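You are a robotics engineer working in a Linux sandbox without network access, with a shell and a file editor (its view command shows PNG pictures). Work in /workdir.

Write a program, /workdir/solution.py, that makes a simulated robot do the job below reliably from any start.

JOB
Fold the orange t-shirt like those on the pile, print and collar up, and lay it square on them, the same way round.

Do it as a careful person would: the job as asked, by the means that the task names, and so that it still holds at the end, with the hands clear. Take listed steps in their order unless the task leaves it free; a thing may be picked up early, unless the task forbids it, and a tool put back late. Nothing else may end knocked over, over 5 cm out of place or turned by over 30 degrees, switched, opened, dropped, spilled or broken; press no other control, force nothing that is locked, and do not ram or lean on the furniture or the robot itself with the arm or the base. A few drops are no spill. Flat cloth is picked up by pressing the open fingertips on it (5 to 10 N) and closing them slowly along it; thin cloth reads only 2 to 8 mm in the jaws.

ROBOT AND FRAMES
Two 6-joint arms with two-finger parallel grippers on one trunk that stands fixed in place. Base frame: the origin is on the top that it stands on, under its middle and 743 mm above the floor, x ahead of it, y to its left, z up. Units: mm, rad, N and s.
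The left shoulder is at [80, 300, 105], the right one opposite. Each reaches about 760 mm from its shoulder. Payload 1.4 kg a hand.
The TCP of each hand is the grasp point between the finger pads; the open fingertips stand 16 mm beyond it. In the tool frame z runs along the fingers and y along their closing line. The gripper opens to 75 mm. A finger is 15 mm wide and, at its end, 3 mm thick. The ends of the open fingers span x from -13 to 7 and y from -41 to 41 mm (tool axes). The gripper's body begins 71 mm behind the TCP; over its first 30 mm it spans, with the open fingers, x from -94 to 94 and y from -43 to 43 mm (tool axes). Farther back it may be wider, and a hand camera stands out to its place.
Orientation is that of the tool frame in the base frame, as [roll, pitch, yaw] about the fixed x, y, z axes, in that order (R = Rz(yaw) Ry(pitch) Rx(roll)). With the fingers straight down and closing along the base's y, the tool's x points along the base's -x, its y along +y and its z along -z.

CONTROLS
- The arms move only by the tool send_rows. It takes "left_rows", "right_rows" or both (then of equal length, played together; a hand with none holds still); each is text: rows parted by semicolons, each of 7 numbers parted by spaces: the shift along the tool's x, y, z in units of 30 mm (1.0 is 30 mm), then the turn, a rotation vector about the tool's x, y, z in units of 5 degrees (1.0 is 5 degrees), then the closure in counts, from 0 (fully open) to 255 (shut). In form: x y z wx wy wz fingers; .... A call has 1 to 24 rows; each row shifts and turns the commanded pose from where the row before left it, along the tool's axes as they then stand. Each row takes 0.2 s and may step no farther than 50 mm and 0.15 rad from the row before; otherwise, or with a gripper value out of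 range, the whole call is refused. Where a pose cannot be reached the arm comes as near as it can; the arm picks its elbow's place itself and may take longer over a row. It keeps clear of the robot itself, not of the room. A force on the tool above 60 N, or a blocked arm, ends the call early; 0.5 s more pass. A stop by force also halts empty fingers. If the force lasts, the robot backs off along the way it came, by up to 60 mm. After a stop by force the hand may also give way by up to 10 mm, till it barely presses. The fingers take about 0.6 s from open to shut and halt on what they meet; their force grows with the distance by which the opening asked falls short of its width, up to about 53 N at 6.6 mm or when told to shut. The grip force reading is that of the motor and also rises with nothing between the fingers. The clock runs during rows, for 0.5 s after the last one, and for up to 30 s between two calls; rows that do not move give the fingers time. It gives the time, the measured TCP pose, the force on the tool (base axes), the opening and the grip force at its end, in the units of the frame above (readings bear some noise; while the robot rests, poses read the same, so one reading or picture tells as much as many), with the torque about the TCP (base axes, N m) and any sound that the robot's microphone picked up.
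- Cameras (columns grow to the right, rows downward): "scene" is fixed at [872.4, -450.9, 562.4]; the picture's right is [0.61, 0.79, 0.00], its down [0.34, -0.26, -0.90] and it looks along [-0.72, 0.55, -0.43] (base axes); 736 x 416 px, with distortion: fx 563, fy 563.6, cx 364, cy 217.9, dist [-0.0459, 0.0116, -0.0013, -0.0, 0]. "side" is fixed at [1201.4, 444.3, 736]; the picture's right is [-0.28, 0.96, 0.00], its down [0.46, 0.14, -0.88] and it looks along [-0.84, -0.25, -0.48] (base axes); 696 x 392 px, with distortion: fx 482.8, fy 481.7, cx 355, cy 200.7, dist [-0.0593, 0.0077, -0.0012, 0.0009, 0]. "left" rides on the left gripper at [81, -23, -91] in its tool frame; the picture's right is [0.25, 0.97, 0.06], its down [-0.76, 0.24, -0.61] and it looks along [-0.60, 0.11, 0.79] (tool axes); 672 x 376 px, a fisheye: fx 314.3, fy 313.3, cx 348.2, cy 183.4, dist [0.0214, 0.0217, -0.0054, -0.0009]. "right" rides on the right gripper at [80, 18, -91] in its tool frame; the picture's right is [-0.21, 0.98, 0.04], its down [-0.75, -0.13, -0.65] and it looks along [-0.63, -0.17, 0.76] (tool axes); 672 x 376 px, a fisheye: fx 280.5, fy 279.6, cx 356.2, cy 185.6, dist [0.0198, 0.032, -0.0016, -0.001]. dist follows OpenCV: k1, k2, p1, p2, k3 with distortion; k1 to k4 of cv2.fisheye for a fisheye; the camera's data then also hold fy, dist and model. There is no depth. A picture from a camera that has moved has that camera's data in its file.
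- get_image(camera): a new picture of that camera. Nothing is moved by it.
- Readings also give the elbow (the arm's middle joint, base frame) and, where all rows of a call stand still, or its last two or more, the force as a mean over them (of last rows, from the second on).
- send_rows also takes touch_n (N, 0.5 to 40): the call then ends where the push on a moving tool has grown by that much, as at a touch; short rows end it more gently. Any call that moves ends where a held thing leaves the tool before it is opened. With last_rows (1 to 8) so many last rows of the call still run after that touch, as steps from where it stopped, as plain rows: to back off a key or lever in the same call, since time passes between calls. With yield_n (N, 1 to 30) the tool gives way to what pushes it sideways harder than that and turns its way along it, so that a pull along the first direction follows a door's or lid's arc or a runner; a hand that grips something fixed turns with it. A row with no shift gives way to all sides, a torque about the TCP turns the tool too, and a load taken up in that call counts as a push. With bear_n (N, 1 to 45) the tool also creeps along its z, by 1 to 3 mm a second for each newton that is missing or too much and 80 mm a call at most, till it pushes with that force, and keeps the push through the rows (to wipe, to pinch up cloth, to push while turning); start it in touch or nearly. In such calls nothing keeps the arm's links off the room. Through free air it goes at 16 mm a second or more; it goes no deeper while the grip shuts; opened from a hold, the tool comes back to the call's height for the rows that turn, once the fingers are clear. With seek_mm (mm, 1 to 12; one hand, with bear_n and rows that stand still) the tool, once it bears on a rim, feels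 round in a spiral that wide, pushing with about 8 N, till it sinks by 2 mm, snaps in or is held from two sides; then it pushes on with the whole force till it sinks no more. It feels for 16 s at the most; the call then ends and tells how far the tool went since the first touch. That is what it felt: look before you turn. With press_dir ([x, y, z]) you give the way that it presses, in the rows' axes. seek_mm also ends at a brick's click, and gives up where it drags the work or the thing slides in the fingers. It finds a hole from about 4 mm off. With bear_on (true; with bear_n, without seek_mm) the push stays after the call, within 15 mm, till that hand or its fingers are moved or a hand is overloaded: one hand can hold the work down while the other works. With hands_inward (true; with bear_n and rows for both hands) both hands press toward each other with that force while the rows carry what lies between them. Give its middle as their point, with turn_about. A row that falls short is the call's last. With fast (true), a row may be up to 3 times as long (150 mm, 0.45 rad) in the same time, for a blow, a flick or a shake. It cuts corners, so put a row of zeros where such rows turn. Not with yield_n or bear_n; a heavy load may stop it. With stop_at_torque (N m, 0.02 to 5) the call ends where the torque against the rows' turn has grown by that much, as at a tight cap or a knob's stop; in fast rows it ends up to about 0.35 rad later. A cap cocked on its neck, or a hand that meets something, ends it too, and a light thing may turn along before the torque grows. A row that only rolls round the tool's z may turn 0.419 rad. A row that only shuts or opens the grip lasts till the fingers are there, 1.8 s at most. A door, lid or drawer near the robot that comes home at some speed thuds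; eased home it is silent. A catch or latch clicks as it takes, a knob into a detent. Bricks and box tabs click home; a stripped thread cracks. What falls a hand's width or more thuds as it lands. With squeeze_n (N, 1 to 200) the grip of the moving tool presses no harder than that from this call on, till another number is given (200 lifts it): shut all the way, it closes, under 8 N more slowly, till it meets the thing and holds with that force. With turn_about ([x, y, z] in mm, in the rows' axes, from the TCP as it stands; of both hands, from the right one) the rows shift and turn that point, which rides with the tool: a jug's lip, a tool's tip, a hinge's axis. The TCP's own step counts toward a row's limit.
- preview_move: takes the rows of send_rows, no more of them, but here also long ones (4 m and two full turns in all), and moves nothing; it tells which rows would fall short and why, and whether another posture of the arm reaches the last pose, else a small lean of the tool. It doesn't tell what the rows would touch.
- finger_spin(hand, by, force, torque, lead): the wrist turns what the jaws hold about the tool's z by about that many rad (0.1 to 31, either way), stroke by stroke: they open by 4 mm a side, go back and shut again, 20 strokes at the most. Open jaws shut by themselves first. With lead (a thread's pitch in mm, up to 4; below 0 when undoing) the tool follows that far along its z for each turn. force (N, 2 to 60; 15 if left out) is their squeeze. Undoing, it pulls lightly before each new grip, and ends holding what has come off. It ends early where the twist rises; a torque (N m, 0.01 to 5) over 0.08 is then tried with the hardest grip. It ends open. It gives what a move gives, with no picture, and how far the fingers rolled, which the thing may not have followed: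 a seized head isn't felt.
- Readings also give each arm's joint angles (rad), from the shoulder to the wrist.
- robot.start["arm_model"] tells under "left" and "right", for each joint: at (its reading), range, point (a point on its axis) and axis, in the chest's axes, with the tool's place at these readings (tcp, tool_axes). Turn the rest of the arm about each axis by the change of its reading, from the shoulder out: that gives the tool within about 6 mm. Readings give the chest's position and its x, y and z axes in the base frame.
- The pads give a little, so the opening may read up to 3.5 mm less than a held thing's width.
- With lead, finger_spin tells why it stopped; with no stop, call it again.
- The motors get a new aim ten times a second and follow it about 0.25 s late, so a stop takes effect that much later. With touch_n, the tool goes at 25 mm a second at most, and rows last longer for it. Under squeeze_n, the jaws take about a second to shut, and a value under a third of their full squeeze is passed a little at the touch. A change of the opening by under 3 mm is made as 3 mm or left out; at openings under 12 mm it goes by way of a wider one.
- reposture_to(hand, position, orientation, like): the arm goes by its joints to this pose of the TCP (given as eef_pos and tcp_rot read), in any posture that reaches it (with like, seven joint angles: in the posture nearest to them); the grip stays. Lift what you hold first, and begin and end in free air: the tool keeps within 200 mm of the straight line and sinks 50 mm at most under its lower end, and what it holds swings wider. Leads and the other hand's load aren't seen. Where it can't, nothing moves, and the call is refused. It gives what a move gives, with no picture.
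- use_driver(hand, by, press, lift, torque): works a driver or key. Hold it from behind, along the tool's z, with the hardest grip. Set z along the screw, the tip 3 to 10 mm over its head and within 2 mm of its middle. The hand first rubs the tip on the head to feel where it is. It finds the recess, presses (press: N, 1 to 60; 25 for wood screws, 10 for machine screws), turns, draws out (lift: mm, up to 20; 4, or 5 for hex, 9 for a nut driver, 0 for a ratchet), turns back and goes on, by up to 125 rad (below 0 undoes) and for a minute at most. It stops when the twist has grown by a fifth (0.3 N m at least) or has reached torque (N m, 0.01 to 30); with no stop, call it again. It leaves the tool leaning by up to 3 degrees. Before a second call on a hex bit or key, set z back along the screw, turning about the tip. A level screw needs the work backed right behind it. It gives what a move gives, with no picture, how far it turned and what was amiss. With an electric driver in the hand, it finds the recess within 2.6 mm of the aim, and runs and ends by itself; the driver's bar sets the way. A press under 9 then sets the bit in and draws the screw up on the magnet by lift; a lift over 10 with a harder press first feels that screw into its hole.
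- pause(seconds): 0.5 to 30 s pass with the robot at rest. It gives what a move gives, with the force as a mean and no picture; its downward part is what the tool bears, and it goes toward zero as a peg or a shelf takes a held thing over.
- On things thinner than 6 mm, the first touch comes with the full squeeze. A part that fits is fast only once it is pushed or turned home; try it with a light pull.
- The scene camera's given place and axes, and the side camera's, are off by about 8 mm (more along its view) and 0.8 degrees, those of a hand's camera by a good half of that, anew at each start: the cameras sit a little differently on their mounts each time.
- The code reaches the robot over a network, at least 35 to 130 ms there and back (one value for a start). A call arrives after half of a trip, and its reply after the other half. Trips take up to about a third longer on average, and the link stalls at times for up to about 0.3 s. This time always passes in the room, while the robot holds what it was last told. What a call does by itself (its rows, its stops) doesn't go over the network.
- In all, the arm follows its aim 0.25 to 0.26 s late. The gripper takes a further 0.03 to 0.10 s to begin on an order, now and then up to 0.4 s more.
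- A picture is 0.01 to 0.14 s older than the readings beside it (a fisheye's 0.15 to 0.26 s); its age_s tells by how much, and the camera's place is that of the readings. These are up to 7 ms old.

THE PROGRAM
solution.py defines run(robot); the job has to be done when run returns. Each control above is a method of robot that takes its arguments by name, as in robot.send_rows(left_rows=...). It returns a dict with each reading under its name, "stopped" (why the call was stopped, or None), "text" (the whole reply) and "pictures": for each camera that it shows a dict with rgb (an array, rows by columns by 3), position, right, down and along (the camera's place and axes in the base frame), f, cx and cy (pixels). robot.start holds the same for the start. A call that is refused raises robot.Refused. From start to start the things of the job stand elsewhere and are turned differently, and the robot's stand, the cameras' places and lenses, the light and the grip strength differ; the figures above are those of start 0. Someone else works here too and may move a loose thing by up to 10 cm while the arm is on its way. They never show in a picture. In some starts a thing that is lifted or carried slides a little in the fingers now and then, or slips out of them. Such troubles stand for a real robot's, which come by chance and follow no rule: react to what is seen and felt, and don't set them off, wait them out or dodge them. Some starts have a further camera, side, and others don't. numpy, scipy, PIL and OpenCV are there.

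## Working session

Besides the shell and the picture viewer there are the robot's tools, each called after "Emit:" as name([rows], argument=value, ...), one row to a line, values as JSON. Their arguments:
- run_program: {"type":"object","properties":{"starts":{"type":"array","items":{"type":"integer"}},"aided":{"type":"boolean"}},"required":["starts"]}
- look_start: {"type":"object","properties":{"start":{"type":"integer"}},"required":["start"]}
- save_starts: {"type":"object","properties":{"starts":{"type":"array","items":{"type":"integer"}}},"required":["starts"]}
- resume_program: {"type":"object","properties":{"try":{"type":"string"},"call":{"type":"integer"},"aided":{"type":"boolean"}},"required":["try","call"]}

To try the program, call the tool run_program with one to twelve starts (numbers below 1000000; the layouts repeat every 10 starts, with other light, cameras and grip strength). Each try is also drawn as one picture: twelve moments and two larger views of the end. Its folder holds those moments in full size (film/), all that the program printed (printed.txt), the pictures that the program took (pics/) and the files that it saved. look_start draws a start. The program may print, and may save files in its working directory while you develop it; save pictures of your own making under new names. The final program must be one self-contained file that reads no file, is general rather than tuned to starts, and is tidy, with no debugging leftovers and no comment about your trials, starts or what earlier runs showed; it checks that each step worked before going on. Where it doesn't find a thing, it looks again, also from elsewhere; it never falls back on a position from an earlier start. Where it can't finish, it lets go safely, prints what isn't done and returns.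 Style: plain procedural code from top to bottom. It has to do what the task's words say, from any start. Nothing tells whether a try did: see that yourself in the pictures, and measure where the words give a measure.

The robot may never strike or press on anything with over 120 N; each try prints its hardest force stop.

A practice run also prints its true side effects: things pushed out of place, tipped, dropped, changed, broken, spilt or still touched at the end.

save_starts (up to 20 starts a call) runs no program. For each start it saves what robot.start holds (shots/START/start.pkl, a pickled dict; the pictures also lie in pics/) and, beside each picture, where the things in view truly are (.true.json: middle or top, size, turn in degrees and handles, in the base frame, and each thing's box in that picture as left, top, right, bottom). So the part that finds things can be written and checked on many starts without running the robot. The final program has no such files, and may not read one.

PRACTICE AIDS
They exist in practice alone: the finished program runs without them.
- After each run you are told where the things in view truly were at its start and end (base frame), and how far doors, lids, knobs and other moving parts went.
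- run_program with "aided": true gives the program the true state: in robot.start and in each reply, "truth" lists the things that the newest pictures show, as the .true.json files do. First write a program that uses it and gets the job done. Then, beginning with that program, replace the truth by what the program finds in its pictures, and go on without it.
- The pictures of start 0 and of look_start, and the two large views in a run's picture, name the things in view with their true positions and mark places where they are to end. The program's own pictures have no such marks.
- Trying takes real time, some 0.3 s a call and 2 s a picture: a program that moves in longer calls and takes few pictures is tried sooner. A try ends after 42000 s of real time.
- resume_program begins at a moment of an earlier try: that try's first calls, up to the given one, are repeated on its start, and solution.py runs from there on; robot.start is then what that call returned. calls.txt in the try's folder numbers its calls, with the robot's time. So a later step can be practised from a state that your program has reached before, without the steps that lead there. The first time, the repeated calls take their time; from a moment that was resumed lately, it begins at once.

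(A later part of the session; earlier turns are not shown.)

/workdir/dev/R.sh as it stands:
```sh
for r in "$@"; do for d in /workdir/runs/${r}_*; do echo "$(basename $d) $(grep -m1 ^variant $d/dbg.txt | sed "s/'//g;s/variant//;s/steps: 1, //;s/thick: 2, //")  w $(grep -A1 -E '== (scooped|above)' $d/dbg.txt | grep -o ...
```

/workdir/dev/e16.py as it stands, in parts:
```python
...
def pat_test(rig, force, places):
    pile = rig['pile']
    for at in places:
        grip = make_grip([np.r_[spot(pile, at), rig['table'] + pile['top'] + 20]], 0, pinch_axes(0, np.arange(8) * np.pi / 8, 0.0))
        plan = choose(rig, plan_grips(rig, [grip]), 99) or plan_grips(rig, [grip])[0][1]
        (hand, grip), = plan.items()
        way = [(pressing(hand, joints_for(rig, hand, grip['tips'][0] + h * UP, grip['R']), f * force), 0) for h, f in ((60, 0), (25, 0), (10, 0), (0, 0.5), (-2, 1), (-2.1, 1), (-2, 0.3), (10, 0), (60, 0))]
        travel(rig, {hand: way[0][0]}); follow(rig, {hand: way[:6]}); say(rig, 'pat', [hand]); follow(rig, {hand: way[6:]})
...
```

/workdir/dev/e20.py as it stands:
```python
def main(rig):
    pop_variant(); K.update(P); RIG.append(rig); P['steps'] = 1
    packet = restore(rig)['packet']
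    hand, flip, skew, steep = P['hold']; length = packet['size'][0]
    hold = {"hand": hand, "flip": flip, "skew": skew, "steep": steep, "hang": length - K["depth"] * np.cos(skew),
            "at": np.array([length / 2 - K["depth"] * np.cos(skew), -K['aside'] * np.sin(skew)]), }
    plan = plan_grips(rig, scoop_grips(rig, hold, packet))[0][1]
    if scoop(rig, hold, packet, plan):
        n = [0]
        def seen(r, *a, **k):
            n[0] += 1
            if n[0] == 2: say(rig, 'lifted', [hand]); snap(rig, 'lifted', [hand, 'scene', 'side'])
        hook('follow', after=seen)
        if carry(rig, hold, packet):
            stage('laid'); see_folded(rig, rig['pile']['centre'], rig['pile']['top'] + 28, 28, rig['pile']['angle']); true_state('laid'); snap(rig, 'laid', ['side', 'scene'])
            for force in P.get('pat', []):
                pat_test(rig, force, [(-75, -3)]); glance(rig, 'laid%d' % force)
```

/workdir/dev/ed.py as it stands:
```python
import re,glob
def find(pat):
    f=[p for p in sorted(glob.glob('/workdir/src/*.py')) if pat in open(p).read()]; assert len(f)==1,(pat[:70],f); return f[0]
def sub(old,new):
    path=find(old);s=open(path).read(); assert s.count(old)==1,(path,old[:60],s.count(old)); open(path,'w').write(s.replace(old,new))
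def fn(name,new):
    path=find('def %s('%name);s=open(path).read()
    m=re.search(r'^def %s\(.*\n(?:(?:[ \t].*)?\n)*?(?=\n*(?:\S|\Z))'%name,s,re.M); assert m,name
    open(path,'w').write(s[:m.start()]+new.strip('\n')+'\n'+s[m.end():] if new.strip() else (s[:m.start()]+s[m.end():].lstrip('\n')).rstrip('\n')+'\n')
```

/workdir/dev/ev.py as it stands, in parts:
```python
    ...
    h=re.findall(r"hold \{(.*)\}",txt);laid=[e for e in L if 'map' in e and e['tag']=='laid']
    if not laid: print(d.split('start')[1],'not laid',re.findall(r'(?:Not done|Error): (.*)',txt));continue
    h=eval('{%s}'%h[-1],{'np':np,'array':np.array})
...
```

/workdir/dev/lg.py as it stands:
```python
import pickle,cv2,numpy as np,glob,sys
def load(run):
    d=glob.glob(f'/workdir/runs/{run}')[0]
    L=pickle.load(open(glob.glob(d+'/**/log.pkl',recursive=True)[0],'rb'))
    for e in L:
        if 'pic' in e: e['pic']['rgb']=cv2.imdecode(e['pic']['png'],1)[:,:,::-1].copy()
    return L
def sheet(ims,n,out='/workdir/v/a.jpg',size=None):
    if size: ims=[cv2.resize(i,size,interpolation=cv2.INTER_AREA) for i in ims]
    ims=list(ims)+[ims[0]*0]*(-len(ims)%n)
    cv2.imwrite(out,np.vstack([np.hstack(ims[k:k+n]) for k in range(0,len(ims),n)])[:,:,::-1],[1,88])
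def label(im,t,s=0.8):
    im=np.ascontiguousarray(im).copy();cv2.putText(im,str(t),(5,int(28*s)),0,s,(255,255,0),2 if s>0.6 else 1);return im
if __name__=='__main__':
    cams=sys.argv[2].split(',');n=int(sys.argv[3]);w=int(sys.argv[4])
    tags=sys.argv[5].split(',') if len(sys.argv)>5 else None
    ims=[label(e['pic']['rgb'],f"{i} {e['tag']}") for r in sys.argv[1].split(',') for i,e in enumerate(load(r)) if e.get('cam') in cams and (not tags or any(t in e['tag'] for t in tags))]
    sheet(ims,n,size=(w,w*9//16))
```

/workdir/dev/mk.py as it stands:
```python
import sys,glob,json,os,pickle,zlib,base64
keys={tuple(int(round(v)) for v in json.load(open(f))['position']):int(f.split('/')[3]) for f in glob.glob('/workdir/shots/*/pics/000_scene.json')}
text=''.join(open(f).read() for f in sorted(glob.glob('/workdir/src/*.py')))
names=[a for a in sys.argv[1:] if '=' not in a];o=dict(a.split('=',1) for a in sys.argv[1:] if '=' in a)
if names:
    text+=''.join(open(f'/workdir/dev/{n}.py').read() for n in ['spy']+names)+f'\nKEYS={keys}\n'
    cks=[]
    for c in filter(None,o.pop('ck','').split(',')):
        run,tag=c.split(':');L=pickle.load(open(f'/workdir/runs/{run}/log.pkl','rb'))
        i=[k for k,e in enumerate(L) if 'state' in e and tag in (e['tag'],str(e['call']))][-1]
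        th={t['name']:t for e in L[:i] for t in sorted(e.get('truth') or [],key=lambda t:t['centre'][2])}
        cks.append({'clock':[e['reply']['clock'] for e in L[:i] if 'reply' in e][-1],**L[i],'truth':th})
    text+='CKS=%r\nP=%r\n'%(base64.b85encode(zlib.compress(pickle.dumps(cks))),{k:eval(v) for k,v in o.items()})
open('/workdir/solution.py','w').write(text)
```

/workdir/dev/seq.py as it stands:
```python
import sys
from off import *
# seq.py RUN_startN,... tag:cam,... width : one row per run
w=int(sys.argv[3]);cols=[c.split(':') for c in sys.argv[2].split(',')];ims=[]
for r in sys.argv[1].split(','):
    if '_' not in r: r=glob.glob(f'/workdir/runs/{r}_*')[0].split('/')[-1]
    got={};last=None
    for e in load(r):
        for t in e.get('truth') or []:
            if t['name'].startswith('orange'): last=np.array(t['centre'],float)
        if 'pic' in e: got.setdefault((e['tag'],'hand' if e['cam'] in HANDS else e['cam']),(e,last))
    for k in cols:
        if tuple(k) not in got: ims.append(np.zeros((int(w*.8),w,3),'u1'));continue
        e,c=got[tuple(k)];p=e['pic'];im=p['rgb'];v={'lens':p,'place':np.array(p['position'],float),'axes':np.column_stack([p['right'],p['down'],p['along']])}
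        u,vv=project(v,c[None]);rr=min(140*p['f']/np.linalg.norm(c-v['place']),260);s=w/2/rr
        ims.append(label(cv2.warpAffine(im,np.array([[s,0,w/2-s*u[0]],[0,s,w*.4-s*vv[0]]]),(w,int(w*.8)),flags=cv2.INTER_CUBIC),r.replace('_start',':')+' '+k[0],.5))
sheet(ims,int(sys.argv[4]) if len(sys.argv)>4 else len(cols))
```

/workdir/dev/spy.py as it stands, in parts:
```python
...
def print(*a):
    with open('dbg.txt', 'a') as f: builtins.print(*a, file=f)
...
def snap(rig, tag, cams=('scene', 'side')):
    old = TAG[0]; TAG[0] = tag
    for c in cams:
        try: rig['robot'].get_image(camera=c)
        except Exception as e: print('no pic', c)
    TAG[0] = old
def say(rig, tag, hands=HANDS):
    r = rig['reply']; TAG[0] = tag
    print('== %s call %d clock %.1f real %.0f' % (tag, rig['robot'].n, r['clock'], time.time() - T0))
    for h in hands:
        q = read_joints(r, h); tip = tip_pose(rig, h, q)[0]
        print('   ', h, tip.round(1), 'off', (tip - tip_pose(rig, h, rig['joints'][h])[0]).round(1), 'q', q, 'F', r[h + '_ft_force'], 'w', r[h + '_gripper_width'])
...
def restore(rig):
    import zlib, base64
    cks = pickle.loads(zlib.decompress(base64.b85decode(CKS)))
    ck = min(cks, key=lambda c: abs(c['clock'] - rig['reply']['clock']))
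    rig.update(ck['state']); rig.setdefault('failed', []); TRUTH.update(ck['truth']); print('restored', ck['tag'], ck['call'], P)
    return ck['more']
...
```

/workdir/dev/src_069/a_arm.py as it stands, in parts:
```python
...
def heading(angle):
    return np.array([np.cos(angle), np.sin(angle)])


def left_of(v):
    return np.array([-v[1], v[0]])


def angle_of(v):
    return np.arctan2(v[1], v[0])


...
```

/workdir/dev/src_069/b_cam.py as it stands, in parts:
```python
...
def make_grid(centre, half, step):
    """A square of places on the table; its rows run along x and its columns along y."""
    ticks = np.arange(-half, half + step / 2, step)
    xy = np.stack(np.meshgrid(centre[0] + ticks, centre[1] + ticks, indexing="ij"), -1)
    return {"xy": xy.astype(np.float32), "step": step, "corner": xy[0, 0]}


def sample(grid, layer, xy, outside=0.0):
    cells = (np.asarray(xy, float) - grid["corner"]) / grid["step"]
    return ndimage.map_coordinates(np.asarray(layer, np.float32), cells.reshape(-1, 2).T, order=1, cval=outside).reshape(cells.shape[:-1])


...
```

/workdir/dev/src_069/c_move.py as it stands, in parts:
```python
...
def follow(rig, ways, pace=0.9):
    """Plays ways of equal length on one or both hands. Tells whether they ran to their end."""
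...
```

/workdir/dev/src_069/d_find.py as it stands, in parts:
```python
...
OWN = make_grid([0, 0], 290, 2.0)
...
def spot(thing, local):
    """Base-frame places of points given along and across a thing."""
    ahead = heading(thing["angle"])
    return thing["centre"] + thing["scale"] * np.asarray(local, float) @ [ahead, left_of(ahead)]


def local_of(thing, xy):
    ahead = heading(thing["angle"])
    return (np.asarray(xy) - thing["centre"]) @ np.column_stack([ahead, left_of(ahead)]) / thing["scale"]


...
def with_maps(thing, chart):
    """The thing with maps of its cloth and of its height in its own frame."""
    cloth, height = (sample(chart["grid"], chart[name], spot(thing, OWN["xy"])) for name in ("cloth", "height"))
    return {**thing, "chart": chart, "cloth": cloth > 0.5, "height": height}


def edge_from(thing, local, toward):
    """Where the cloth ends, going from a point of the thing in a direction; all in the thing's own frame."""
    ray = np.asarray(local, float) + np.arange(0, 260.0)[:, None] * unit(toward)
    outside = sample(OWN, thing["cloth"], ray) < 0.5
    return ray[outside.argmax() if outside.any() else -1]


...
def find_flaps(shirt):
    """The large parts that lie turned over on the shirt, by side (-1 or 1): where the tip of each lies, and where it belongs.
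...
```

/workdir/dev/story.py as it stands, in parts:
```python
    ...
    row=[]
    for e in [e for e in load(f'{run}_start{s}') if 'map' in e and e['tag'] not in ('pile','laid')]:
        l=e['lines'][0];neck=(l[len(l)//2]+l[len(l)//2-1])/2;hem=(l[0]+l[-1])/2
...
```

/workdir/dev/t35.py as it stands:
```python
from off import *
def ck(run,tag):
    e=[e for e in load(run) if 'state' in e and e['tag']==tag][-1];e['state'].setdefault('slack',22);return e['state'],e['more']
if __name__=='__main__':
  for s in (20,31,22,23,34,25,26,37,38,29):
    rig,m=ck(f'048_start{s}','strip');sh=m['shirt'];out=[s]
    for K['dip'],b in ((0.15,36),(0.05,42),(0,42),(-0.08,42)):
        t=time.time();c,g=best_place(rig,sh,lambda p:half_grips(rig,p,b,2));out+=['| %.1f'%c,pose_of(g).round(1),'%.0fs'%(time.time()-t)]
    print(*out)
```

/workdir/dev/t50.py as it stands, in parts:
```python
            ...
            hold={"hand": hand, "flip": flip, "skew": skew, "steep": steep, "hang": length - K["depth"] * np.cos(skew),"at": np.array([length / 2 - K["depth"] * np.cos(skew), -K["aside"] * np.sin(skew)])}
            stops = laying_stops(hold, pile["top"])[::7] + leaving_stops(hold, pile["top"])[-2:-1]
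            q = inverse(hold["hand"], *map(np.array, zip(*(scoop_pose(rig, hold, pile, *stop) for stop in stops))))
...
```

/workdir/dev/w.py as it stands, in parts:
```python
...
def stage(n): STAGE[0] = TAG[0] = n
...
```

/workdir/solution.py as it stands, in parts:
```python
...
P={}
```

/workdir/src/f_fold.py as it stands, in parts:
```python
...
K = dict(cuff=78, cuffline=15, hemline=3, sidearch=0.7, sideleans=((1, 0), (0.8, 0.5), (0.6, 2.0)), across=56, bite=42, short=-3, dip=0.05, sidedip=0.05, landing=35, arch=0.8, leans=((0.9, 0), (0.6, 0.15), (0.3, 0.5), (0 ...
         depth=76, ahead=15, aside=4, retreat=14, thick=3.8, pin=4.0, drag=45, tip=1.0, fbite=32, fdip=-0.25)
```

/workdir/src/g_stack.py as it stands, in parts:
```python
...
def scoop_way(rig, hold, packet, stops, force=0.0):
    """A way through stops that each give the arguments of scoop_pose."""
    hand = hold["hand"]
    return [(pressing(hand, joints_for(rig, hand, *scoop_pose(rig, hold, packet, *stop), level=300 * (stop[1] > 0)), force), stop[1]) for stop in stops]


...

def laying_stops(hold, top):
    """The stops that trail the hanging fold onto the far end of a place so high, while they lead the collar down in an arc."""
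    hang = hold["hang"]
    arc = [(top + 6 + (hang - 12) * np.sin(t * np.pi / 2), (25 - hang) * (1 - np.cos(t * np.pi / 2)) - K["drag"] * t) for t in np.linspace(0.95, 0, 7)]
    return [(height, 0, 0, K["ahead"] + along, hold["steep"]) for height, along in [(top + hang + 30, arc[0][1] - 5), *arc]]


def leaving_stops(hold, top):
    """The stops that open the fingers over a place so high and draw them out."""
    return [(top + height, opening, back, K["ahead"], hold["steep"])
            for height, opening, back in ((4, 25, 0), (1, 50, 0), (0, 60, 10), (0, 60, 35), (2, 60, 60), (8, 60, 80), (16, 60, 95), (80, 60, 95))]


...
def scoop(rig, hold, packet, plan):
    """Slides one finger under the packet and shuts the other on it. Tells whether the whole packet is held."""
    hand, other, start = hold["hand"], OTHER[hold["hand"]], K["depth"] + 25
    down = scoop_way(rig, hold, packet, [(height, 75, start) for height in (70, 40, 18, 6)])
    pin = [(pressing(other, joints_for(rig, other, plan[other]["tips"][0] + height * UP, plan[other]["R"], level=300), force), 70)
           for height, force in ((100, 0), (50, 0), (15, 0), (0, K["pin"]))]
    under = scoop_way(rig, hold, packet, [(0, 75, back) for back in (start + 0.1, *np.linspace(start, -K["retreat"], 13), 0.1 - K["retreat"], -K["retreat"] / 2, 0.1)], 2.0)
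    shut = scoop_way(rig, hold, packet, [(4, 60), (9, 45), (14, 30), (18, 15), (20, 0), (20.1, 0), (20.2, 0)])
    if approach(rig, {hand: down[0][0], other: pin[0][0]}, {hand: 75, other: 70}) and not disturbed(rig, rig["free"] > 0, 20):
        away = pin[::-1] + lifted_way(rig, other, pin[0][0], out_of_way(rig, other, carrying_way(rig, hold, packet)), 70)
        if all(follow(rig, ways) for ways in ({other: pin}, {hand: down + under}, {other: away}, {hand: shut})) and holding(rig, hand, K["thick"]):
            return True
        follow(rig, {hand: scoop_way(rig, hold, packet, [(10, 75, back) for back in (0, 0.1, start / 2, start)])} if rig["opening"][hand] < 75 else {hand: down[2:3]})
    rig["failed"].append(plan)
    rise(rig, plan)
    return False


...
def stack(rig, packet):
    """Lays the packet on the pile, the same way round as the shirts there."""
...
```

View /workdir/v/a.jpg

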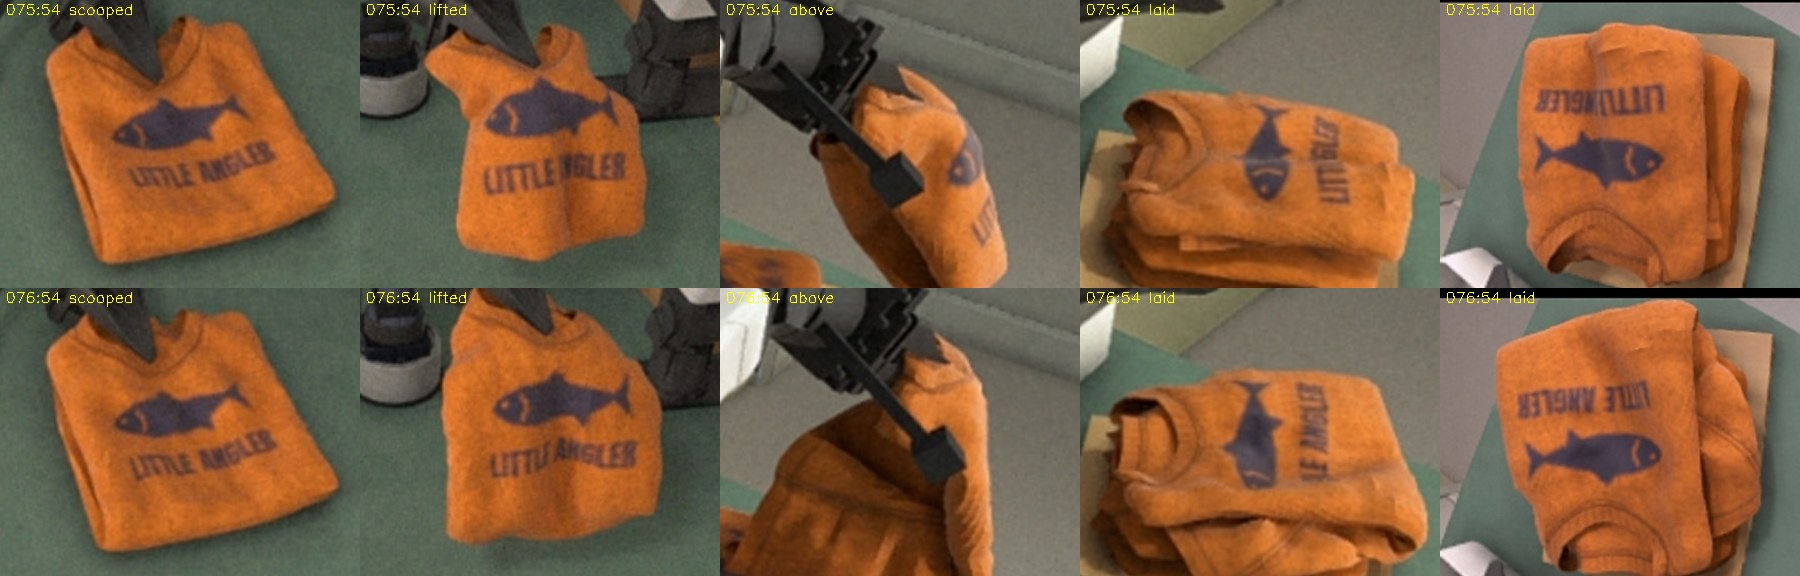

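```bash
cd /workdir/runs && for d in 02[0-9]_* 03[0-9]_* 04[0-4]_* 049_* 05[0-9]_*; do [ -f $d/dbg.txt ] && echo "$d $(grep -m1 '^restored' $d/dbg.txt | sed "s/'//g;s/restored//;s/steps: 1, //;s/thick: 2, //" | cut -c1-150) $(grep -m1 '^TRUE laid' $d/dbg.txt | sed 's/.*corners//;s/open.*//')"; done | awk 'NF>1'
```

```text
021_start28  scoop 258 {up: [(0, 70), (0, 115), (0, 163)], down: [(120, 115), (115, 75), (80, 45), (40, 28), (0, 14)]} 
022_start28  scoop 258 {up: [(0, 163)], down: [(120, 115), (115, 75), (80, 45), (40, 28), (0, 14)]} 
023_start21  scoop 226 {up: [(0, 163)], down: [(120, 115), (115, 75), (80, 45), (40, 28), (0, 14)]} 
024_start28  scoop 258 {up: [(0, 30, 90), (0, 60, 190)], down: [(0, 170, 140), (0, 120, 80), (0, 60, 40), (0, 0, 14)]} 
025_start21  scoop 226 {up: [(0, 30, 90), (0, 60, 190)], down: [(0, 170, 140), (0, 120, 80), (0, 60, 40), (0, 0, 14)]} 
026_start28  scoop 258 {} 
027_start21  scoop 226 {} 
028_start28  scoop 258 {} 
029_start28  packet 238 {down: [(160, 190), (160, 120), (90, 65), (13, 25)]} 
030_start21  packet 208 {down: [(160, 190), (160, 120), (90, 65), (13, 25)]} 
031_start28  scoop 40 {down: [(210, 205), (130, 125), (50, 50), (-15, 25)], psi: -0.78, th: 1.33, deep: 60} 
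032_start21  scoop 18 {down: [(210, 205), (130, 125), (50, 50), (-15, 25)], psi: -0.78, th: 1.33, deep: 60} 
033_start21  scoop 18 {down: [(210, 205), (130, 125), (50, 50), (-15, 25)], psi: -0.78, th: 1.33, deep: 60} 
034_start28  packet 238 {} 
035_start21  packet 208 {} 
036_start24  packet 223 {} 
037_start21  packet 208 {} 
038_start18  packet 209 {} 
039_start18  haul 34 {} 
040_start21  haul 18 {} 
041_start18  haul 34 {} 
042_start21  haul 18 {} 
043_start18  haul 34 {} 
044_start18  haul 34 {} 
049_start10  scoop 271 {hold: (left, 0, 0.6), steep: 1.35, pat: [5]}  -66 -123, 107 -68, 63 65, -69 19 | turn 18 | z 15 51 
050_start10  scoop 271 {hold: (left, 0, 0.6), steep: 0.8, depth: 70, retreat: 20, pat: [3, 7]} 
051_start10  scoop 271 {hold: (left, 0, 0.6), steep: 0.3, pat: [3, 7]}  -101 -68, 60 -83, 89 58, -92 74 | turn -5 | z 17 46 
052_start10  scoop 271 {hold: (left, 0, 0.6), steep: 0.55, aside: 35, pat: [5]}  -89 -95, 71 -73, 59 73, -102 49 | turn 8 | z 17 46 
053_start10  scoop 271 {hold: (left, 0, 0.6), steep: 0.55, depth: 76, retreat: 14, aside: 0, pat: [5]}  -88 -69, 71 -77, 100 70, -83 81 | turn -3 | z 16 42 
054_start10  scoop 271 {hold: (left, 0, 0.6), steep: 0.55, aside: 5, drag: 40}  -97 -74, 85 -69, 91 73, -93 80 | turn 0 | z 13 37 
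055_start10  scoop 271 {hold: (left, 0, 0.6), steep: 0.55, aside: 5, over: 30}  -91 -70, 73 -75, 86 73, -98 67 | turn 0 | z 17 51 
056_start10  scoop 271 {hold: (left, 0, 0.6), steep: 0.8, aside: 5, retreat: 22, depth: 72}  -69 -84, 84 -69, 94 70, -90 62 | turn 4 | z 16 41 
057_start10  scoop 271 {hold: (left, 0, 0.6), steep: 0.55, aside: 5, drag: 65}  -100 -72, 80 -75, 89 74, -95 81 | turn -1 | z 13 37 
058_start10  scoop 271 {hold: (left, 0, 0.6), steep: 0.8, aside: 5, drag: 45}  -93 -77, 72 -77, 84 71, -99 66 | turn 1 | z 15 45 
059_start10  scoop 271 {hold: (left, 0, 0.6), steep: 0.3, aside: 5, drag: 40}  -96 -74, 85 -73, 93 73, -92 80 | turn -1 | z 14 38 
```

```bash
cd /workdir/dev && python - <<'E'
s=open('e20.py').read()
s=s.replace('''    hand, flip, skew, steep = P['hold']; length''','''    pile = rig['pile']
    if 'u' in P:
        packet, rig['pile'] = ({**t, 'angle': t['angle'] + np.pi / 2, 'size': t['size'][::-1]} for t in (packet, pile))
    hand, flip, skew, steep = P['hold']; length''').replace("-K['aside'] * np.sin(skew)]","-K['aside'] * np.sin(skew) - P.get('u', 0)]").replace("            stage('laid');","            rig['pile'] = pile; stage('laid');")
open('e20.py','w').write(s)
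E
printf "hold=('right',0,0,0.3),tip=0.3,thick=2,u=20,depth=70,drag=25,ahead=10\n" > queue.txt
python mk.py w e9 e16 e20 ck=069_start54:scoop,069_start60:scoop && cd .. && python -c "import solution"
```

```text
(no output)
```

Emit:
resume_program(try="069_start54", call=320, aided=true)

```text
start 54: the program ran to its end; ended at 455 s after 39 calls; force stops 0; side effects: none; picture: runs/077_start54/film.png
truly, at the start (base frame, mm): orange club t-shirt middle [327.0, -59.0, -1.0], its own corners (two of the hem, then the upper outer ends) [[504.0, -242.0, -1.0], [205.0, -282.0, -1.0], [86.0, 11.0, 0.0], [542.0, 72.0, 0.0]], the middle of its top edge [304.0, 120.0, -1.0], 100% lying open; shirt basket middle [671.0, 164.0, 30.0], turned 9.0 degrees; folded club t-shirt middle [671.0, -139.0, 38.0]; folded club t-shirt middle [666.0, -138.0, 19.0]; shirt board middle [667.0, -137.0, 3.0], turned 31.0 degrees
truly, at the end (base frame, mm): orange club t-shirt middle [688.0, -127.0, 64.0], its own corners (two of the hem, then the upper outer ends) [[608.0, -91.0, 60.0], [684.0, -11.0, 35.0], [642.0, -122.0, 57.0], [703.0, -93.0, 74.0]], the middle of its top edge [621.0, -58.0, 54.0], 27% lying open; folded club t-shirt middle [671.0, -139.0, 37.0]; folded club t-shirt middle [666.0, -138.0, 18.0]; shirt board middle [667.0, -137.0, 3.0], turned 31.0 degrees; shirt basket middle [671.0, 164.0, 30.0], turned 9.0 degrees
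```

```bash
cd /workdir/dev; bash R.sh 077; python seq.py 077 scooped:side,lifted:side,above:scene,laid:scene,laid:hand 360
```

```text
077_start54  {hold: (right, 0, 0, 0.3), tip: 0.3, u: 20, depth: 70, drag: 25, ahead: 10}  w   8.0  7.7 top 41.0
laid | mean 2 -21 | neck 95 1 | corners -67 -113, 106 -82, 80 73, -76 58 | turn 8 | z 16 46 open 0.27 | pile 671 -139 37 48
```

View /workdir/v/a.jpg

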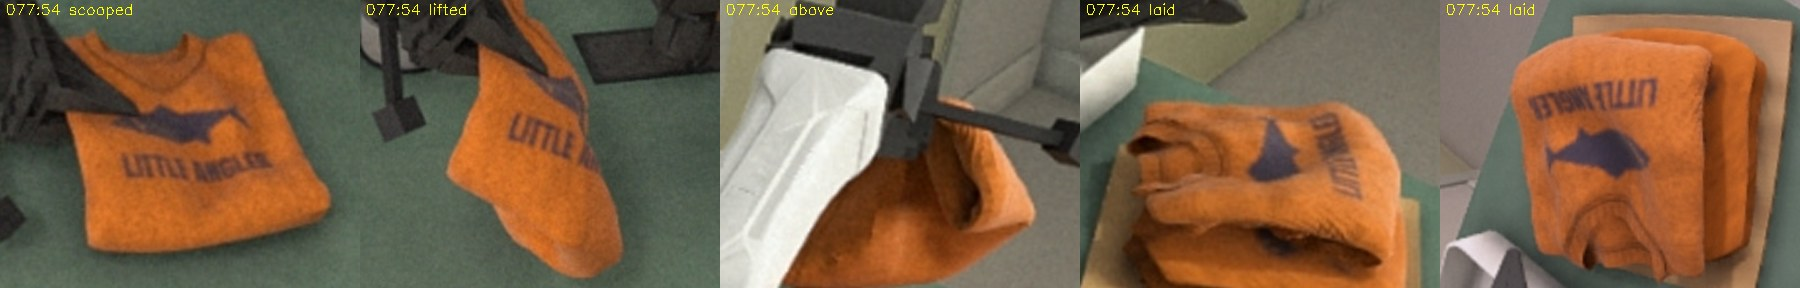

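```bash
cd /workdir/dev && python - <<'E'
from ed import *
fn('laying_stops','''
def laying_stops(hold, top):
    """The stops that trail the hanging fold onto the far end of a place so high, while they lead the collar down in an arc."""
    hang, t = hold["hang"], np.linspace(0.95, 0, 7)
    heights = top + 6 + (hang - 12) * np.sin(t * np.pi / 2)
    alongs = K["ahead"] + (25 - hang) * (1 - np.cos(t * np.pi / 2)) - K["drag"] * t
    steeps = np.interp(t, K["tipping"], [hold["steep"], K["tip"]])
    return [(top + hang + 30, 0, 0, alongs[0] - 5, steeps[0])] + [(height, 0, 0, along, steep) for height, along, steep in zip(heights, alongs, steeps)]
''')
sub('tip=1.0, ','tip=-0.35, tipping=(0.1, 0.65), ')
E
printf "hold=('right',0,0.7,0.3),tip=-0.35,thick=2\nhold=('right',0,0.7,0.3),tip=-0.75,thick=2,depth=80,retreat=10\n" > queue.txt
python mk.py w e9 e16 e20 ck=069_start54:scoop,069_start60:scoop && cd .. && python -c "import solution"
```

```text
(no output)
```

Emit:
resume_program(try="069_start54", call=320, aided=true)

```text
start 54: the program ran to its end; ended at 460 s after 40 calls; force stops 0; side effects: none; picture: runs/078_start54/film.png
truly, at the start (base frame, mm): orange club t-shirt middle [327.0, -59.0, -1.0], its own corners (two of the hem, then the upper outer ends) [[504.0, -242.0, -1.0], [205.0, -282.0, -1.0], [86.0, 11.0, 0.0], [542.0, 72.0, 0.0]], the middle of its top edge [304.0, 120.0, -1.0], 100% lying open; shirt basket middle [671.0, 164.0, 30.0], turned 9.0 degrees; folded club t-shirt middle [671.0, -139.0, 38.0]; folded club t-shirt middle [666.0, -138.0, 19.0]; shirt board middle [667.0, -137.0, 3.0], turned 31.0 degrees
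truly, at the end (base frame, mm): orange club t-shirt middle [686.0, -151.0, 66.0], its own corners (two of the hem, then the upper outer ends) [[592.0, -147.0, 50.0], [686.0, -67.0, 60.0], [631.0, -134.0, 68.0], [703.0, -109.0, 79.0]], the middle of its top edge [638.0, -67.0, 51.0], 25% lying open; folded club t-shirt middle [670.0, -139.0, 37.0]; folded club t-shirt middle [666.0, -138.0, 18.0]; shirt board middle [667.0, -137.0, 3.0], turned 31.0 degrees; shirt basket middle [671.0, 164.0, 30.0], turned 9.0 degrees
```

Emit:
resume_program(try="069_start54", call=320, aided=true)

```text
start 54: the program ran to its end; ended at 461 s after 40 calls; force stops 0; side effects: none; picture: runs/079_start54/film.png
truly, at the start (base frame, mm): orange club t-shirt middle [327.0, -59.0, -1.0], its own corners (two of the hem, then the upper outer ends) [[504.0, -242.0, -1.0], [205.0, -282.0, -1.0], [86.0, 11.0, 0.0], [542.0, 72.0, 0.0]], the middle of its top edge [304.0, 120.0, -1.0], 100% lying open; shirt basket middle [671.0, 164.0, 30.0], turned 9.0 degrees; folded club t-shirt middle [671.0, -139.0, 38.0]; folded club t-shirt middle [666.0, -138.0, 19.0]; shirt board middle [667.0, -137.0, 3.0], turned 31.0 degrees
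truly, at the end (base frame, mm): orange club t-shirt middle [693.0, -154.0, 66.0], its own corners (two of the hem, then the upper outer ends) [[614.0, -105.0, 66.0], [685.0, -94.0, 49.0], [643.0, -140.0, 73.0], [714.0, -109.0, 82.0]], the middle of its top edge [643.0, -69.0, 61.0], 26% lying open; folded club t-shirt middle [670.0, -139.0, 37.0]; folded club t-shirt middle [666.0, -138.0, 18.0]; shirt board middle [667.0, -137.0, 3.0], turned 31.0 degrees; shirt basket middle [671.0, 164.0, 30.0], turned 9.0 degrees
```

```bash
cd /workdir/dev; bash R.sh 078 079; python seq.py 078,079 scooped:side,lifted:side,above:scene,laid:scene,laid:hand 360
```

```text
078_start54  {hold: (right, 0, 0.7, 0.3), tip: -0.35, thick: 2}  w   7.0  7.0 top 45.0
laid | mean -19 -8 | neck 78 -10 | corners -105 -77, 82 -67, 77 76, -92 49 | turn 6 | z 18 53 open 0.25 | pile 670 -139 37 48
079_start54  {hold: (right, 0, 0.7, 0.3), tip: -0.75, depth: 80, retreat: 10}  w   6.4  6.1 top 46.0
laid | mean -25 -12 | neck 74 -13 | corners -108 -86, 93 -50, 68 70, -114 47 | turn 9 | z 17 44 open 0.26 | pile 670 -139 37 49
```

View /workdir/v/a.jpg

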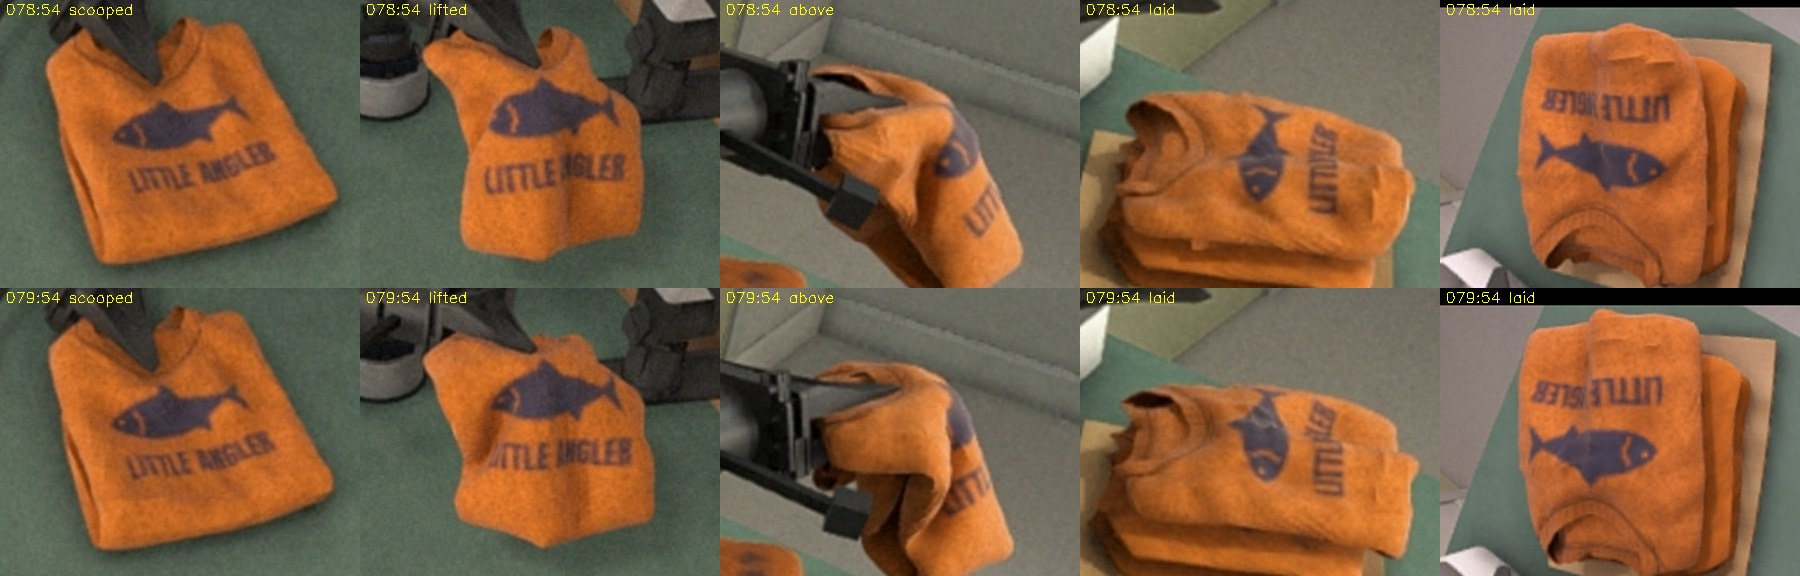

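```bash
cd /workdir/dev && python - <<'E'
from ed import *
sub('''level=300), force), 70)''','''level=300), force), K["pinopen"])''')
sub('tip=-0.35, ','tip=0.3, pinopen=70, ')
s=open('e20.py').read()
s='''
def lay_film(rig, hold, place, top):
    if P.get('film'):
        say(rig, 'above', [hold['hand']]); snap(rig, 'above', ['scene', 'side'])
        for k, stop in enumerate(scoop_way(rig, hold, place, laying_stops(hold, top))):
            follow(rig, {hold['hand']: [stop]}, 0.5); snap(rig, 's%d' % k, P['film'])
        return follow(rig, {hold["hand"]: scoop_way(rig, hold, place, leaving_stops(hold, top))}, 0.7)
    return plain_lay(rig, hold, place, top)
plain_lay, lay = lay, lay_film
'''+s
open('e20.py','w').write(s)
E
printf "hold=('right',0,0.7,0.15),tip=0.15,thick=2,pinopen=0,film=['scene']\n" > queue.txt
python mk.py w e9 e16 e20 ck=069_start54:scoop,069_start60:scoop && cd .. && python -c "import solution"
```

```text
(no output)
```

Emit:
resume_program(try="069_start54", call=320, aided=true)

```text
start 54: the program ran to its end; ended at 465 s after 54 calls; force stops 0; side effects: none; picture: runs/080_start54/film.png
truly, at the start (base frame, mm): orange club t-shirt middle [327.0, -59.0, -1.0], its own corners (two of the hem, then the upper outer ends) [[504.0, -242.0, -1.0], [205.0, -282.0, -1.0], [86.0, 11.0, 0.0], [542.0, 72.0, 0.0]], the middle of its top edge [304.0, 120.0, -1.0], 100% lying open; shirt basket middle [671.0, 164.0, 30.0], turned 9.0 degrees; folded club t-shirt middle [671.0, -139.0, 38.0]; folded club t-shirt middle [666.0, -138.0, 19.0]; shirt board middle [667.0, -137.0, 3.0], turned 31.0 degrees
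truly, at the end (base frame, mm): orange club t-shirt middle [692.0, -152.0, 64.0], its own corners (two of the hem, then the upper outer ends) [[600.0, -116.0, 62.0], [695.0, -78.0, 53.0], [641.0, -133.0, 69.0], [709.0, -108.0, 81.0]], the middle of its top edge [640.0, -68.0, 58.0], 26% lying open; folded club t-shirt middle [670.0, -138.0, 37.0]; folded club t-shirt middle [666.0, -138.0, 18.0]; shirt board middle [667.0, -137.0, 3.0], turned 31.0 degrees; shirt basket middle [671.0, 164.0, 30.0], turned 9.0 degrees
```

```bash
cd /workdir/dev; bash R.sh 080; python seq.py 080 scooped:side,lifted:side,s1:scene,s2:scene,s3:scene,s4:scene,s5:scene,s6:scene,s7:scene,laid:hand 360 5
```

```text
080_start54  {hold: (right, 0, 0.7, 0.15), tip: 0.15, pinopen: 0, film: [scene]}  w   6.7  6.7 top 44.0
laid | mean -23 -12 | neck 75 -10 | corners -104 -88, 95 -51, 69 74, -111 52 | turn 9 | z 16 39 open 0.26 | pile 670 -138 37 48
```

View /workdir/v/a.jpg

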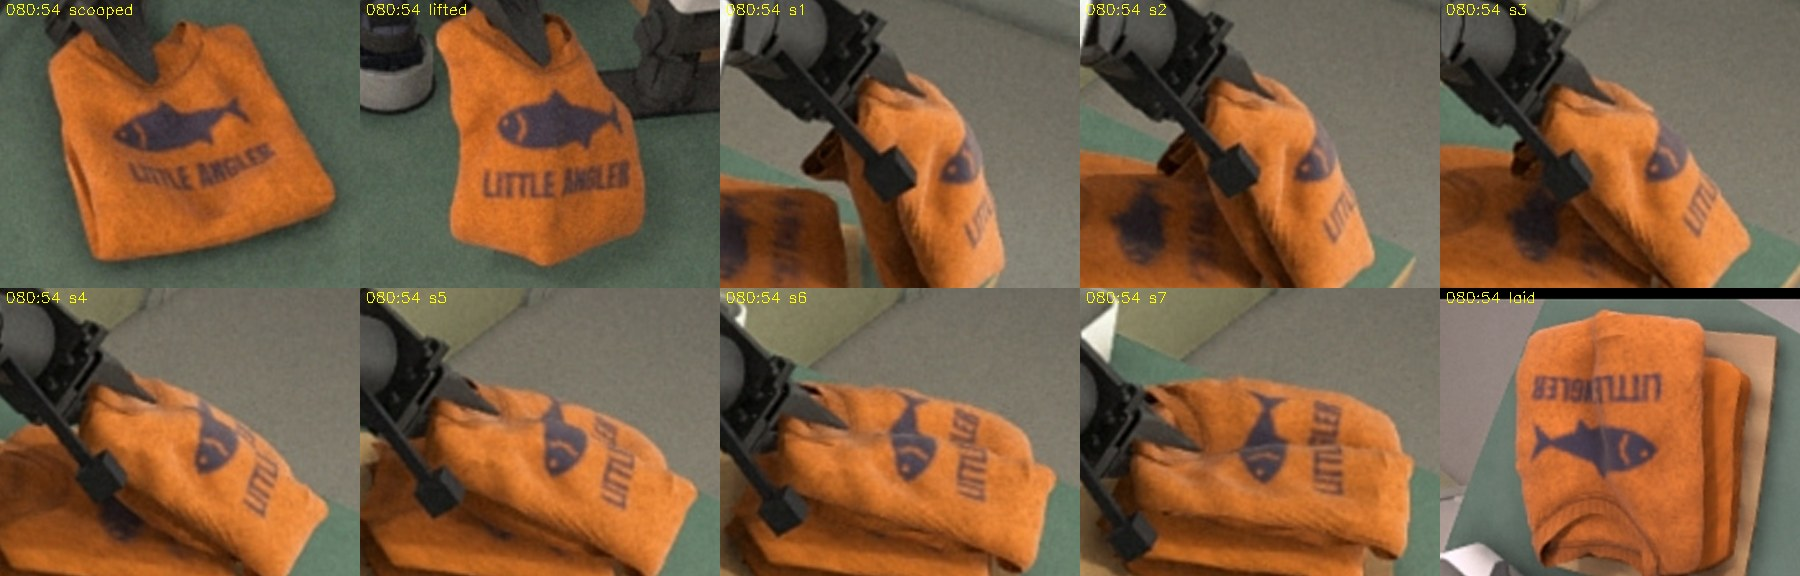

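```bash
cd /workdir/dev && cat > t51.py <<'E'
from t35 import *
import re,subprocess
for run in sys.argv[1:]:
  ev={l.split()[0]:l for l in subprocess.run(['python','ev.py',run],capture_output=True,text=True).stdout.strip('\n').split('\n')}
  for s,l in ev.items():
    if 'not laid' in l: continue
    L=load(f'{run}_start{s}');S={e['tag']:e for e in L if 'state' in e};rig=S['strip']['state'];sh=S['strip']['more']['shirt'];pk=S['scoop']['more']['packet']
    v=np.arange(-60,61.);ch=[]
    for u in (-20,-70,-130):
        h=np.mean([sample(OWN,sh['height'],np.c_[np.full(len(v),u+d),v]) for d in (-8,0,8)],0);ch.append(int((h<(h.min()+np.median(np.r_[h[:25],h[-25:]]))/2).sum()))
    c=[[int(x) for x in p.split()] for p in re.search(r'corners (.*?) \|',l)[1].split(',')]
    print(s,'scale %.2f'%sh['scale'],'pile',rig['pile']['size'].round(),S['scoop']['state']['pile']['size'].round(),'crease %.0f'%rig['crease'],'strip',[int(edge_from(sh,(u,0),(0,1))[1]-edge_from(sh,(u,0),(0,-1))[1]) for u in (-170,-20,120)],'channel',ch,'packet',pk['size'].round(),'skew',l.split()[3],'laid end',c[3][1]-c[0][1],'top',re.search(r'z \d+ (\d+)',l)[1])
E
python t51.py 060 069
```

```text
30 scale 0.99 pile [195. 179.] [198. 182.] crease 80 strip [165, 173, 173] channel [46, 49, 37] packet [189. 171.] skew 0.6 laid end 143 top 44
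40 scale 0.99 pile [197. 179.] [200. 183.] crease 81 strip [171, 175, 169] channel [71, 61, 44] packet [191. 169.] skew 0.6 laid end 129 top 64
41 scale 1.00 pile [192. 175.] [199. 180.] crease 78 strip [155, 165, 167] channel [38, 29, 26] packet [194. 164.] skew 0.0 laid end 165 top 35
43 scale 0.99 pile [195. 171.] [201. 175.] crease 77 strip [155, 163, 161] channel [46, 39, 39] packet [191. 161.] skew 0.1 laid end 143 top 41
44 scale 1.01 pile [201. 180.] [206. 180.] crease 81 strip [167, 175, 177] channel [48, 45, 46] packet [199. 172.] skew 0.7 laid end 167 top 40
45 scale 1.00 pile [198. 176.] [199. 177.] crease 79 strip [163, 173, 167] channel [33, 37, 40] packet [197. 163.] skew -0.1 laid end 165 top 39
46 scale 1.00 pile [195. 178.] [205. 198.] crease 80 strip [137, 177, 177] channel [54, 56, 57] packet [192. 173.] skew 0.7 laid end 138 top 47
56 scale 1.00 pile [197. 177.] [198. 178.] crease 79 strip [127, 171, 169] channel [37, 53, 53] packet [201. 172.] skew 0.7 laid end 160 top 42
47 scale 1.00 pile [192. 174.] [199. 178.] crease 78 strip [159, 165, 169] channel [32, 24, 28] packet [202. 168.] skew 0.8 laid end 161 top 33
48 scale 1.00 pile [196. 173.] [199. 176.] crease 78 strip [157, 159, 159] channel [18, 21, 27] packet [200. 160.] skew 0.0 laid end 160 top 34
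49 scale 1.00 pile [201. 178.] [205. 183.] crease 80 strip [165, 171, 169] channel [38, 34, 38] packet [198. 169.] skew 0.2 laid end 161 top 35
50 scale 0.99 pile [199. 181.] [201. 186.] crease 81 strip [159, 167, 163] channel [38, 34, 32] packet [189. 165.] skew 0.6 laid end 154 top 38
60 scale 1.00 pile [195. 178.] [199. 180.] crease 80 strip [159, 177, 173] channel [54, 42, 35] packet [195. 181.] skew 0.6 laid end 137 top 51
51 scale 1.00 pile [197. 179.] [201. 179.] crease 81 strip [159, 165, 167] channel [31, 28, 38] packet [192. 164.] skew 0.1 laid end 145 top 37
52 scale 1.01 pile [199. 173.] [201. 177.] crease 77 strip [145, 155, 155] channel [30, 33, 12] packet [204. 154.] skew 0.0 laid end 133 top 35
53 scale 0.99 pile [194. 173.] [194. 172.] crease 77 strip [149, 159, 165] channel [20, 13, 16] packet [196. 161.] skew 0.1 laid end 162 top 39
54 scale 1.01 pile [207. 183.] [208. 187.] crease 83 strip [167, 173, 175] channel [47, 47, 50] packet [197. 176.] skew 0.7 laid end 130 top 59
55 scale 1.00 pile [199. 176.] [201. 179.] crease 79 strip [171, 169, 169] channel [37, 38, 43] packet [195. 174.] skew 0.4 laid end 115 top 34
65 scale 1.00 pile [196. 176.] [197. 179.] crease 79 strip [153, 169, 181] channel [34, 25, 30] packet [197. 173.] skew -0.1 laid end 154 top 38
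66 scale 1.00 pile [198. 178.] [198. 178.] crease 80 strip [157, 173, 175] channel [40, 39, 55] packet [186. 170.] skew 0.7 laid end 169 top 49
57 scale 1.00 pile [202. 181.] [197. 177.] crease 81 strip [163, 167, 163] channel [33, 33, 39] packet [197. 167.] skew 0.8 laid end 161 top 37
58 scale 1.00 pile [193. 171.] [197. 175.] crease 76 strip [153, 161, 163] channel [24, 26, 35] packet [186. 164.] skew 0.1 laid end 149 top 37
59 scale 1.00 pile [199. 177.] [201. 183.] crease 80 strip [153, 165, 167] channel [27, 27, 28] packet [195. 162.] skew 0.2 laid end 154 top 34
```

```bash
cd /workdir/dev && cat story.py; cat > t52.py <<'E'
from off import *
# t52.py RUN:N:i,j,.. ... : shirt maps with the flaps found in them
ims=[]
for a in sys.argv[1:]:
    run,s,idx=a.split(':');M=[e for e in load(f'{run}_start{s}') if 'map' in e and len(e['lines'][0])==18]
    for i in map(int,idx.split(',')):
        e=M[i];m=e['map'];rgb=cv2.imdecode(m['rgb'],1);k=len(rgb);l=e['lines'][0];ang=angle_of(l[8]-(l[0]+l[-1])/2)
        ang=angle_of(left_of(l[-7]-l[6]));sc=np.linalg.norm(l[6]-l[-7])/102;c=(l[6]+l[-7])/2-201*sc*heading(ang)
        sh={'centre':c,'angle':ang,'scale':sc};o=local_of(sh,l);sides=[o[:,1].min(),o[:,1].max()]
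        grid=make_grid(m['corner']+(k-1)*m['step']/2,(k-1)*m['step']/2,m['step'])
        sh=with_maps({**sh,'outline':o,'sides':sides},{'grid':grid,'cloth':np.unpackbits(m['cloth'])[:k*k].reshape(k,k),'height':m['height']})
        w=440;g=np.linspace(260,-260,w);loc=np.stack(np.meshgrid(g,g,indexing='ij'),-1);p=((spot(sh,loc)-m['corner'])/m['step']).astype('f4')
        im=cv2.remap(rgb,p[...,1],p[...,0],cv2.INTER_CUBIC);im=np.clip(im*1.3,0,255).astype('u1');f=lambda q:tuple(int((260-x)/520*w) for x in q[::-1])
        cv2.polylines(im,[np.array([f(q) for q in o])],True,(0,255,255),1)
        fl=find_flaps(sh)
        for t,h in fl.values(): cv2.arrowedLine(im,f(t),f(h),(255,255,255),1)
        ims.append(label(im,'%s %d %s'%(s,i,e['tag']),.5))
sheet(ims,4)
E
python t52.py 069:66:0,4,5,6 069:55:0,1,2,3 069:50:0,1,3,4
```

```text
import sys
from off import *
# story.py RUN:starts ncols width [h] : every map of the open shirt and the first of the packet, collar up
run,starts=sys.argv[1].split(':');n=int(sys.argv[2]);w=int(sys.argv[3]);H=len(sys.argv)>4 and 'h' in sys.argv[4];key=len(sys.argv)>4 and 'k' in sys.argv[4];ims=[]
if not starts: starts=','.join(sorted([d.split('start')[1] for d in glob.glob(f'/workdir/runs/{run}_*')],key=lambda s:(int(s)%10,int(s))))
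def draw(e,c,a,half):
    m=e['map'];rgb=cv2.imdecode(m['rgb'],1);k=len(rgb)
    if H: rgb=(cv2.applyColorMap(np.clip(m['height']*255./45,0,255).astype('u1'),cv2.COLORMAP_TURBO)[:,:,::-1]*np.unpackbits(m['cloth'])[:k*k].reshape(k,k,1)).astype('u1')
    g=np.linspace(half,-half,w);xy=spot({'centre':c,'angle':a,'scale':1},np.stack(np.meshgrid(g,g,indexing='ij'),-1))
    p=((xy-m['corner'])/m['step']).astype('f4');return cv2.remap(cv2.GaussianBlur(rgb,(3,3),.6),p[...,1],p[...,0],cv2.INTER_LINEAR)
for s in starts.split(','):
    row=[]
    for e in [e for e in load(f'{run}_start{s}') if 'map' in e and e['tag'] not in ('pile','laid')]:
        l=e['lines'][0];neck=(l[len(l)//2]+l[len(l)//2-1])/2;hem=(l[0]+l[-1])/2
        row.append((e['tag'],label(draw(e,(neck+hem)/2,angle_of(neck-hem),255 if len(l)>12 else 150),s+' '+e['tag'],.45)))
        if len(l)==12: break
    if key:
        f=[i for i,(t,_) in enumerate(row) if t=='fold' or t.startswith(('lead','pinch'))]+[len(row)-1]*3
        row=[row[i] for i in (0,f[0]-1,f[0],len(row)-2,len(row)-1)]
    ims+=[i for _,i in row]
    if not key: ims+=[np.zeros((w,w,3),'u1')]*(-len(row)%n)
sheet(ims,n)
```

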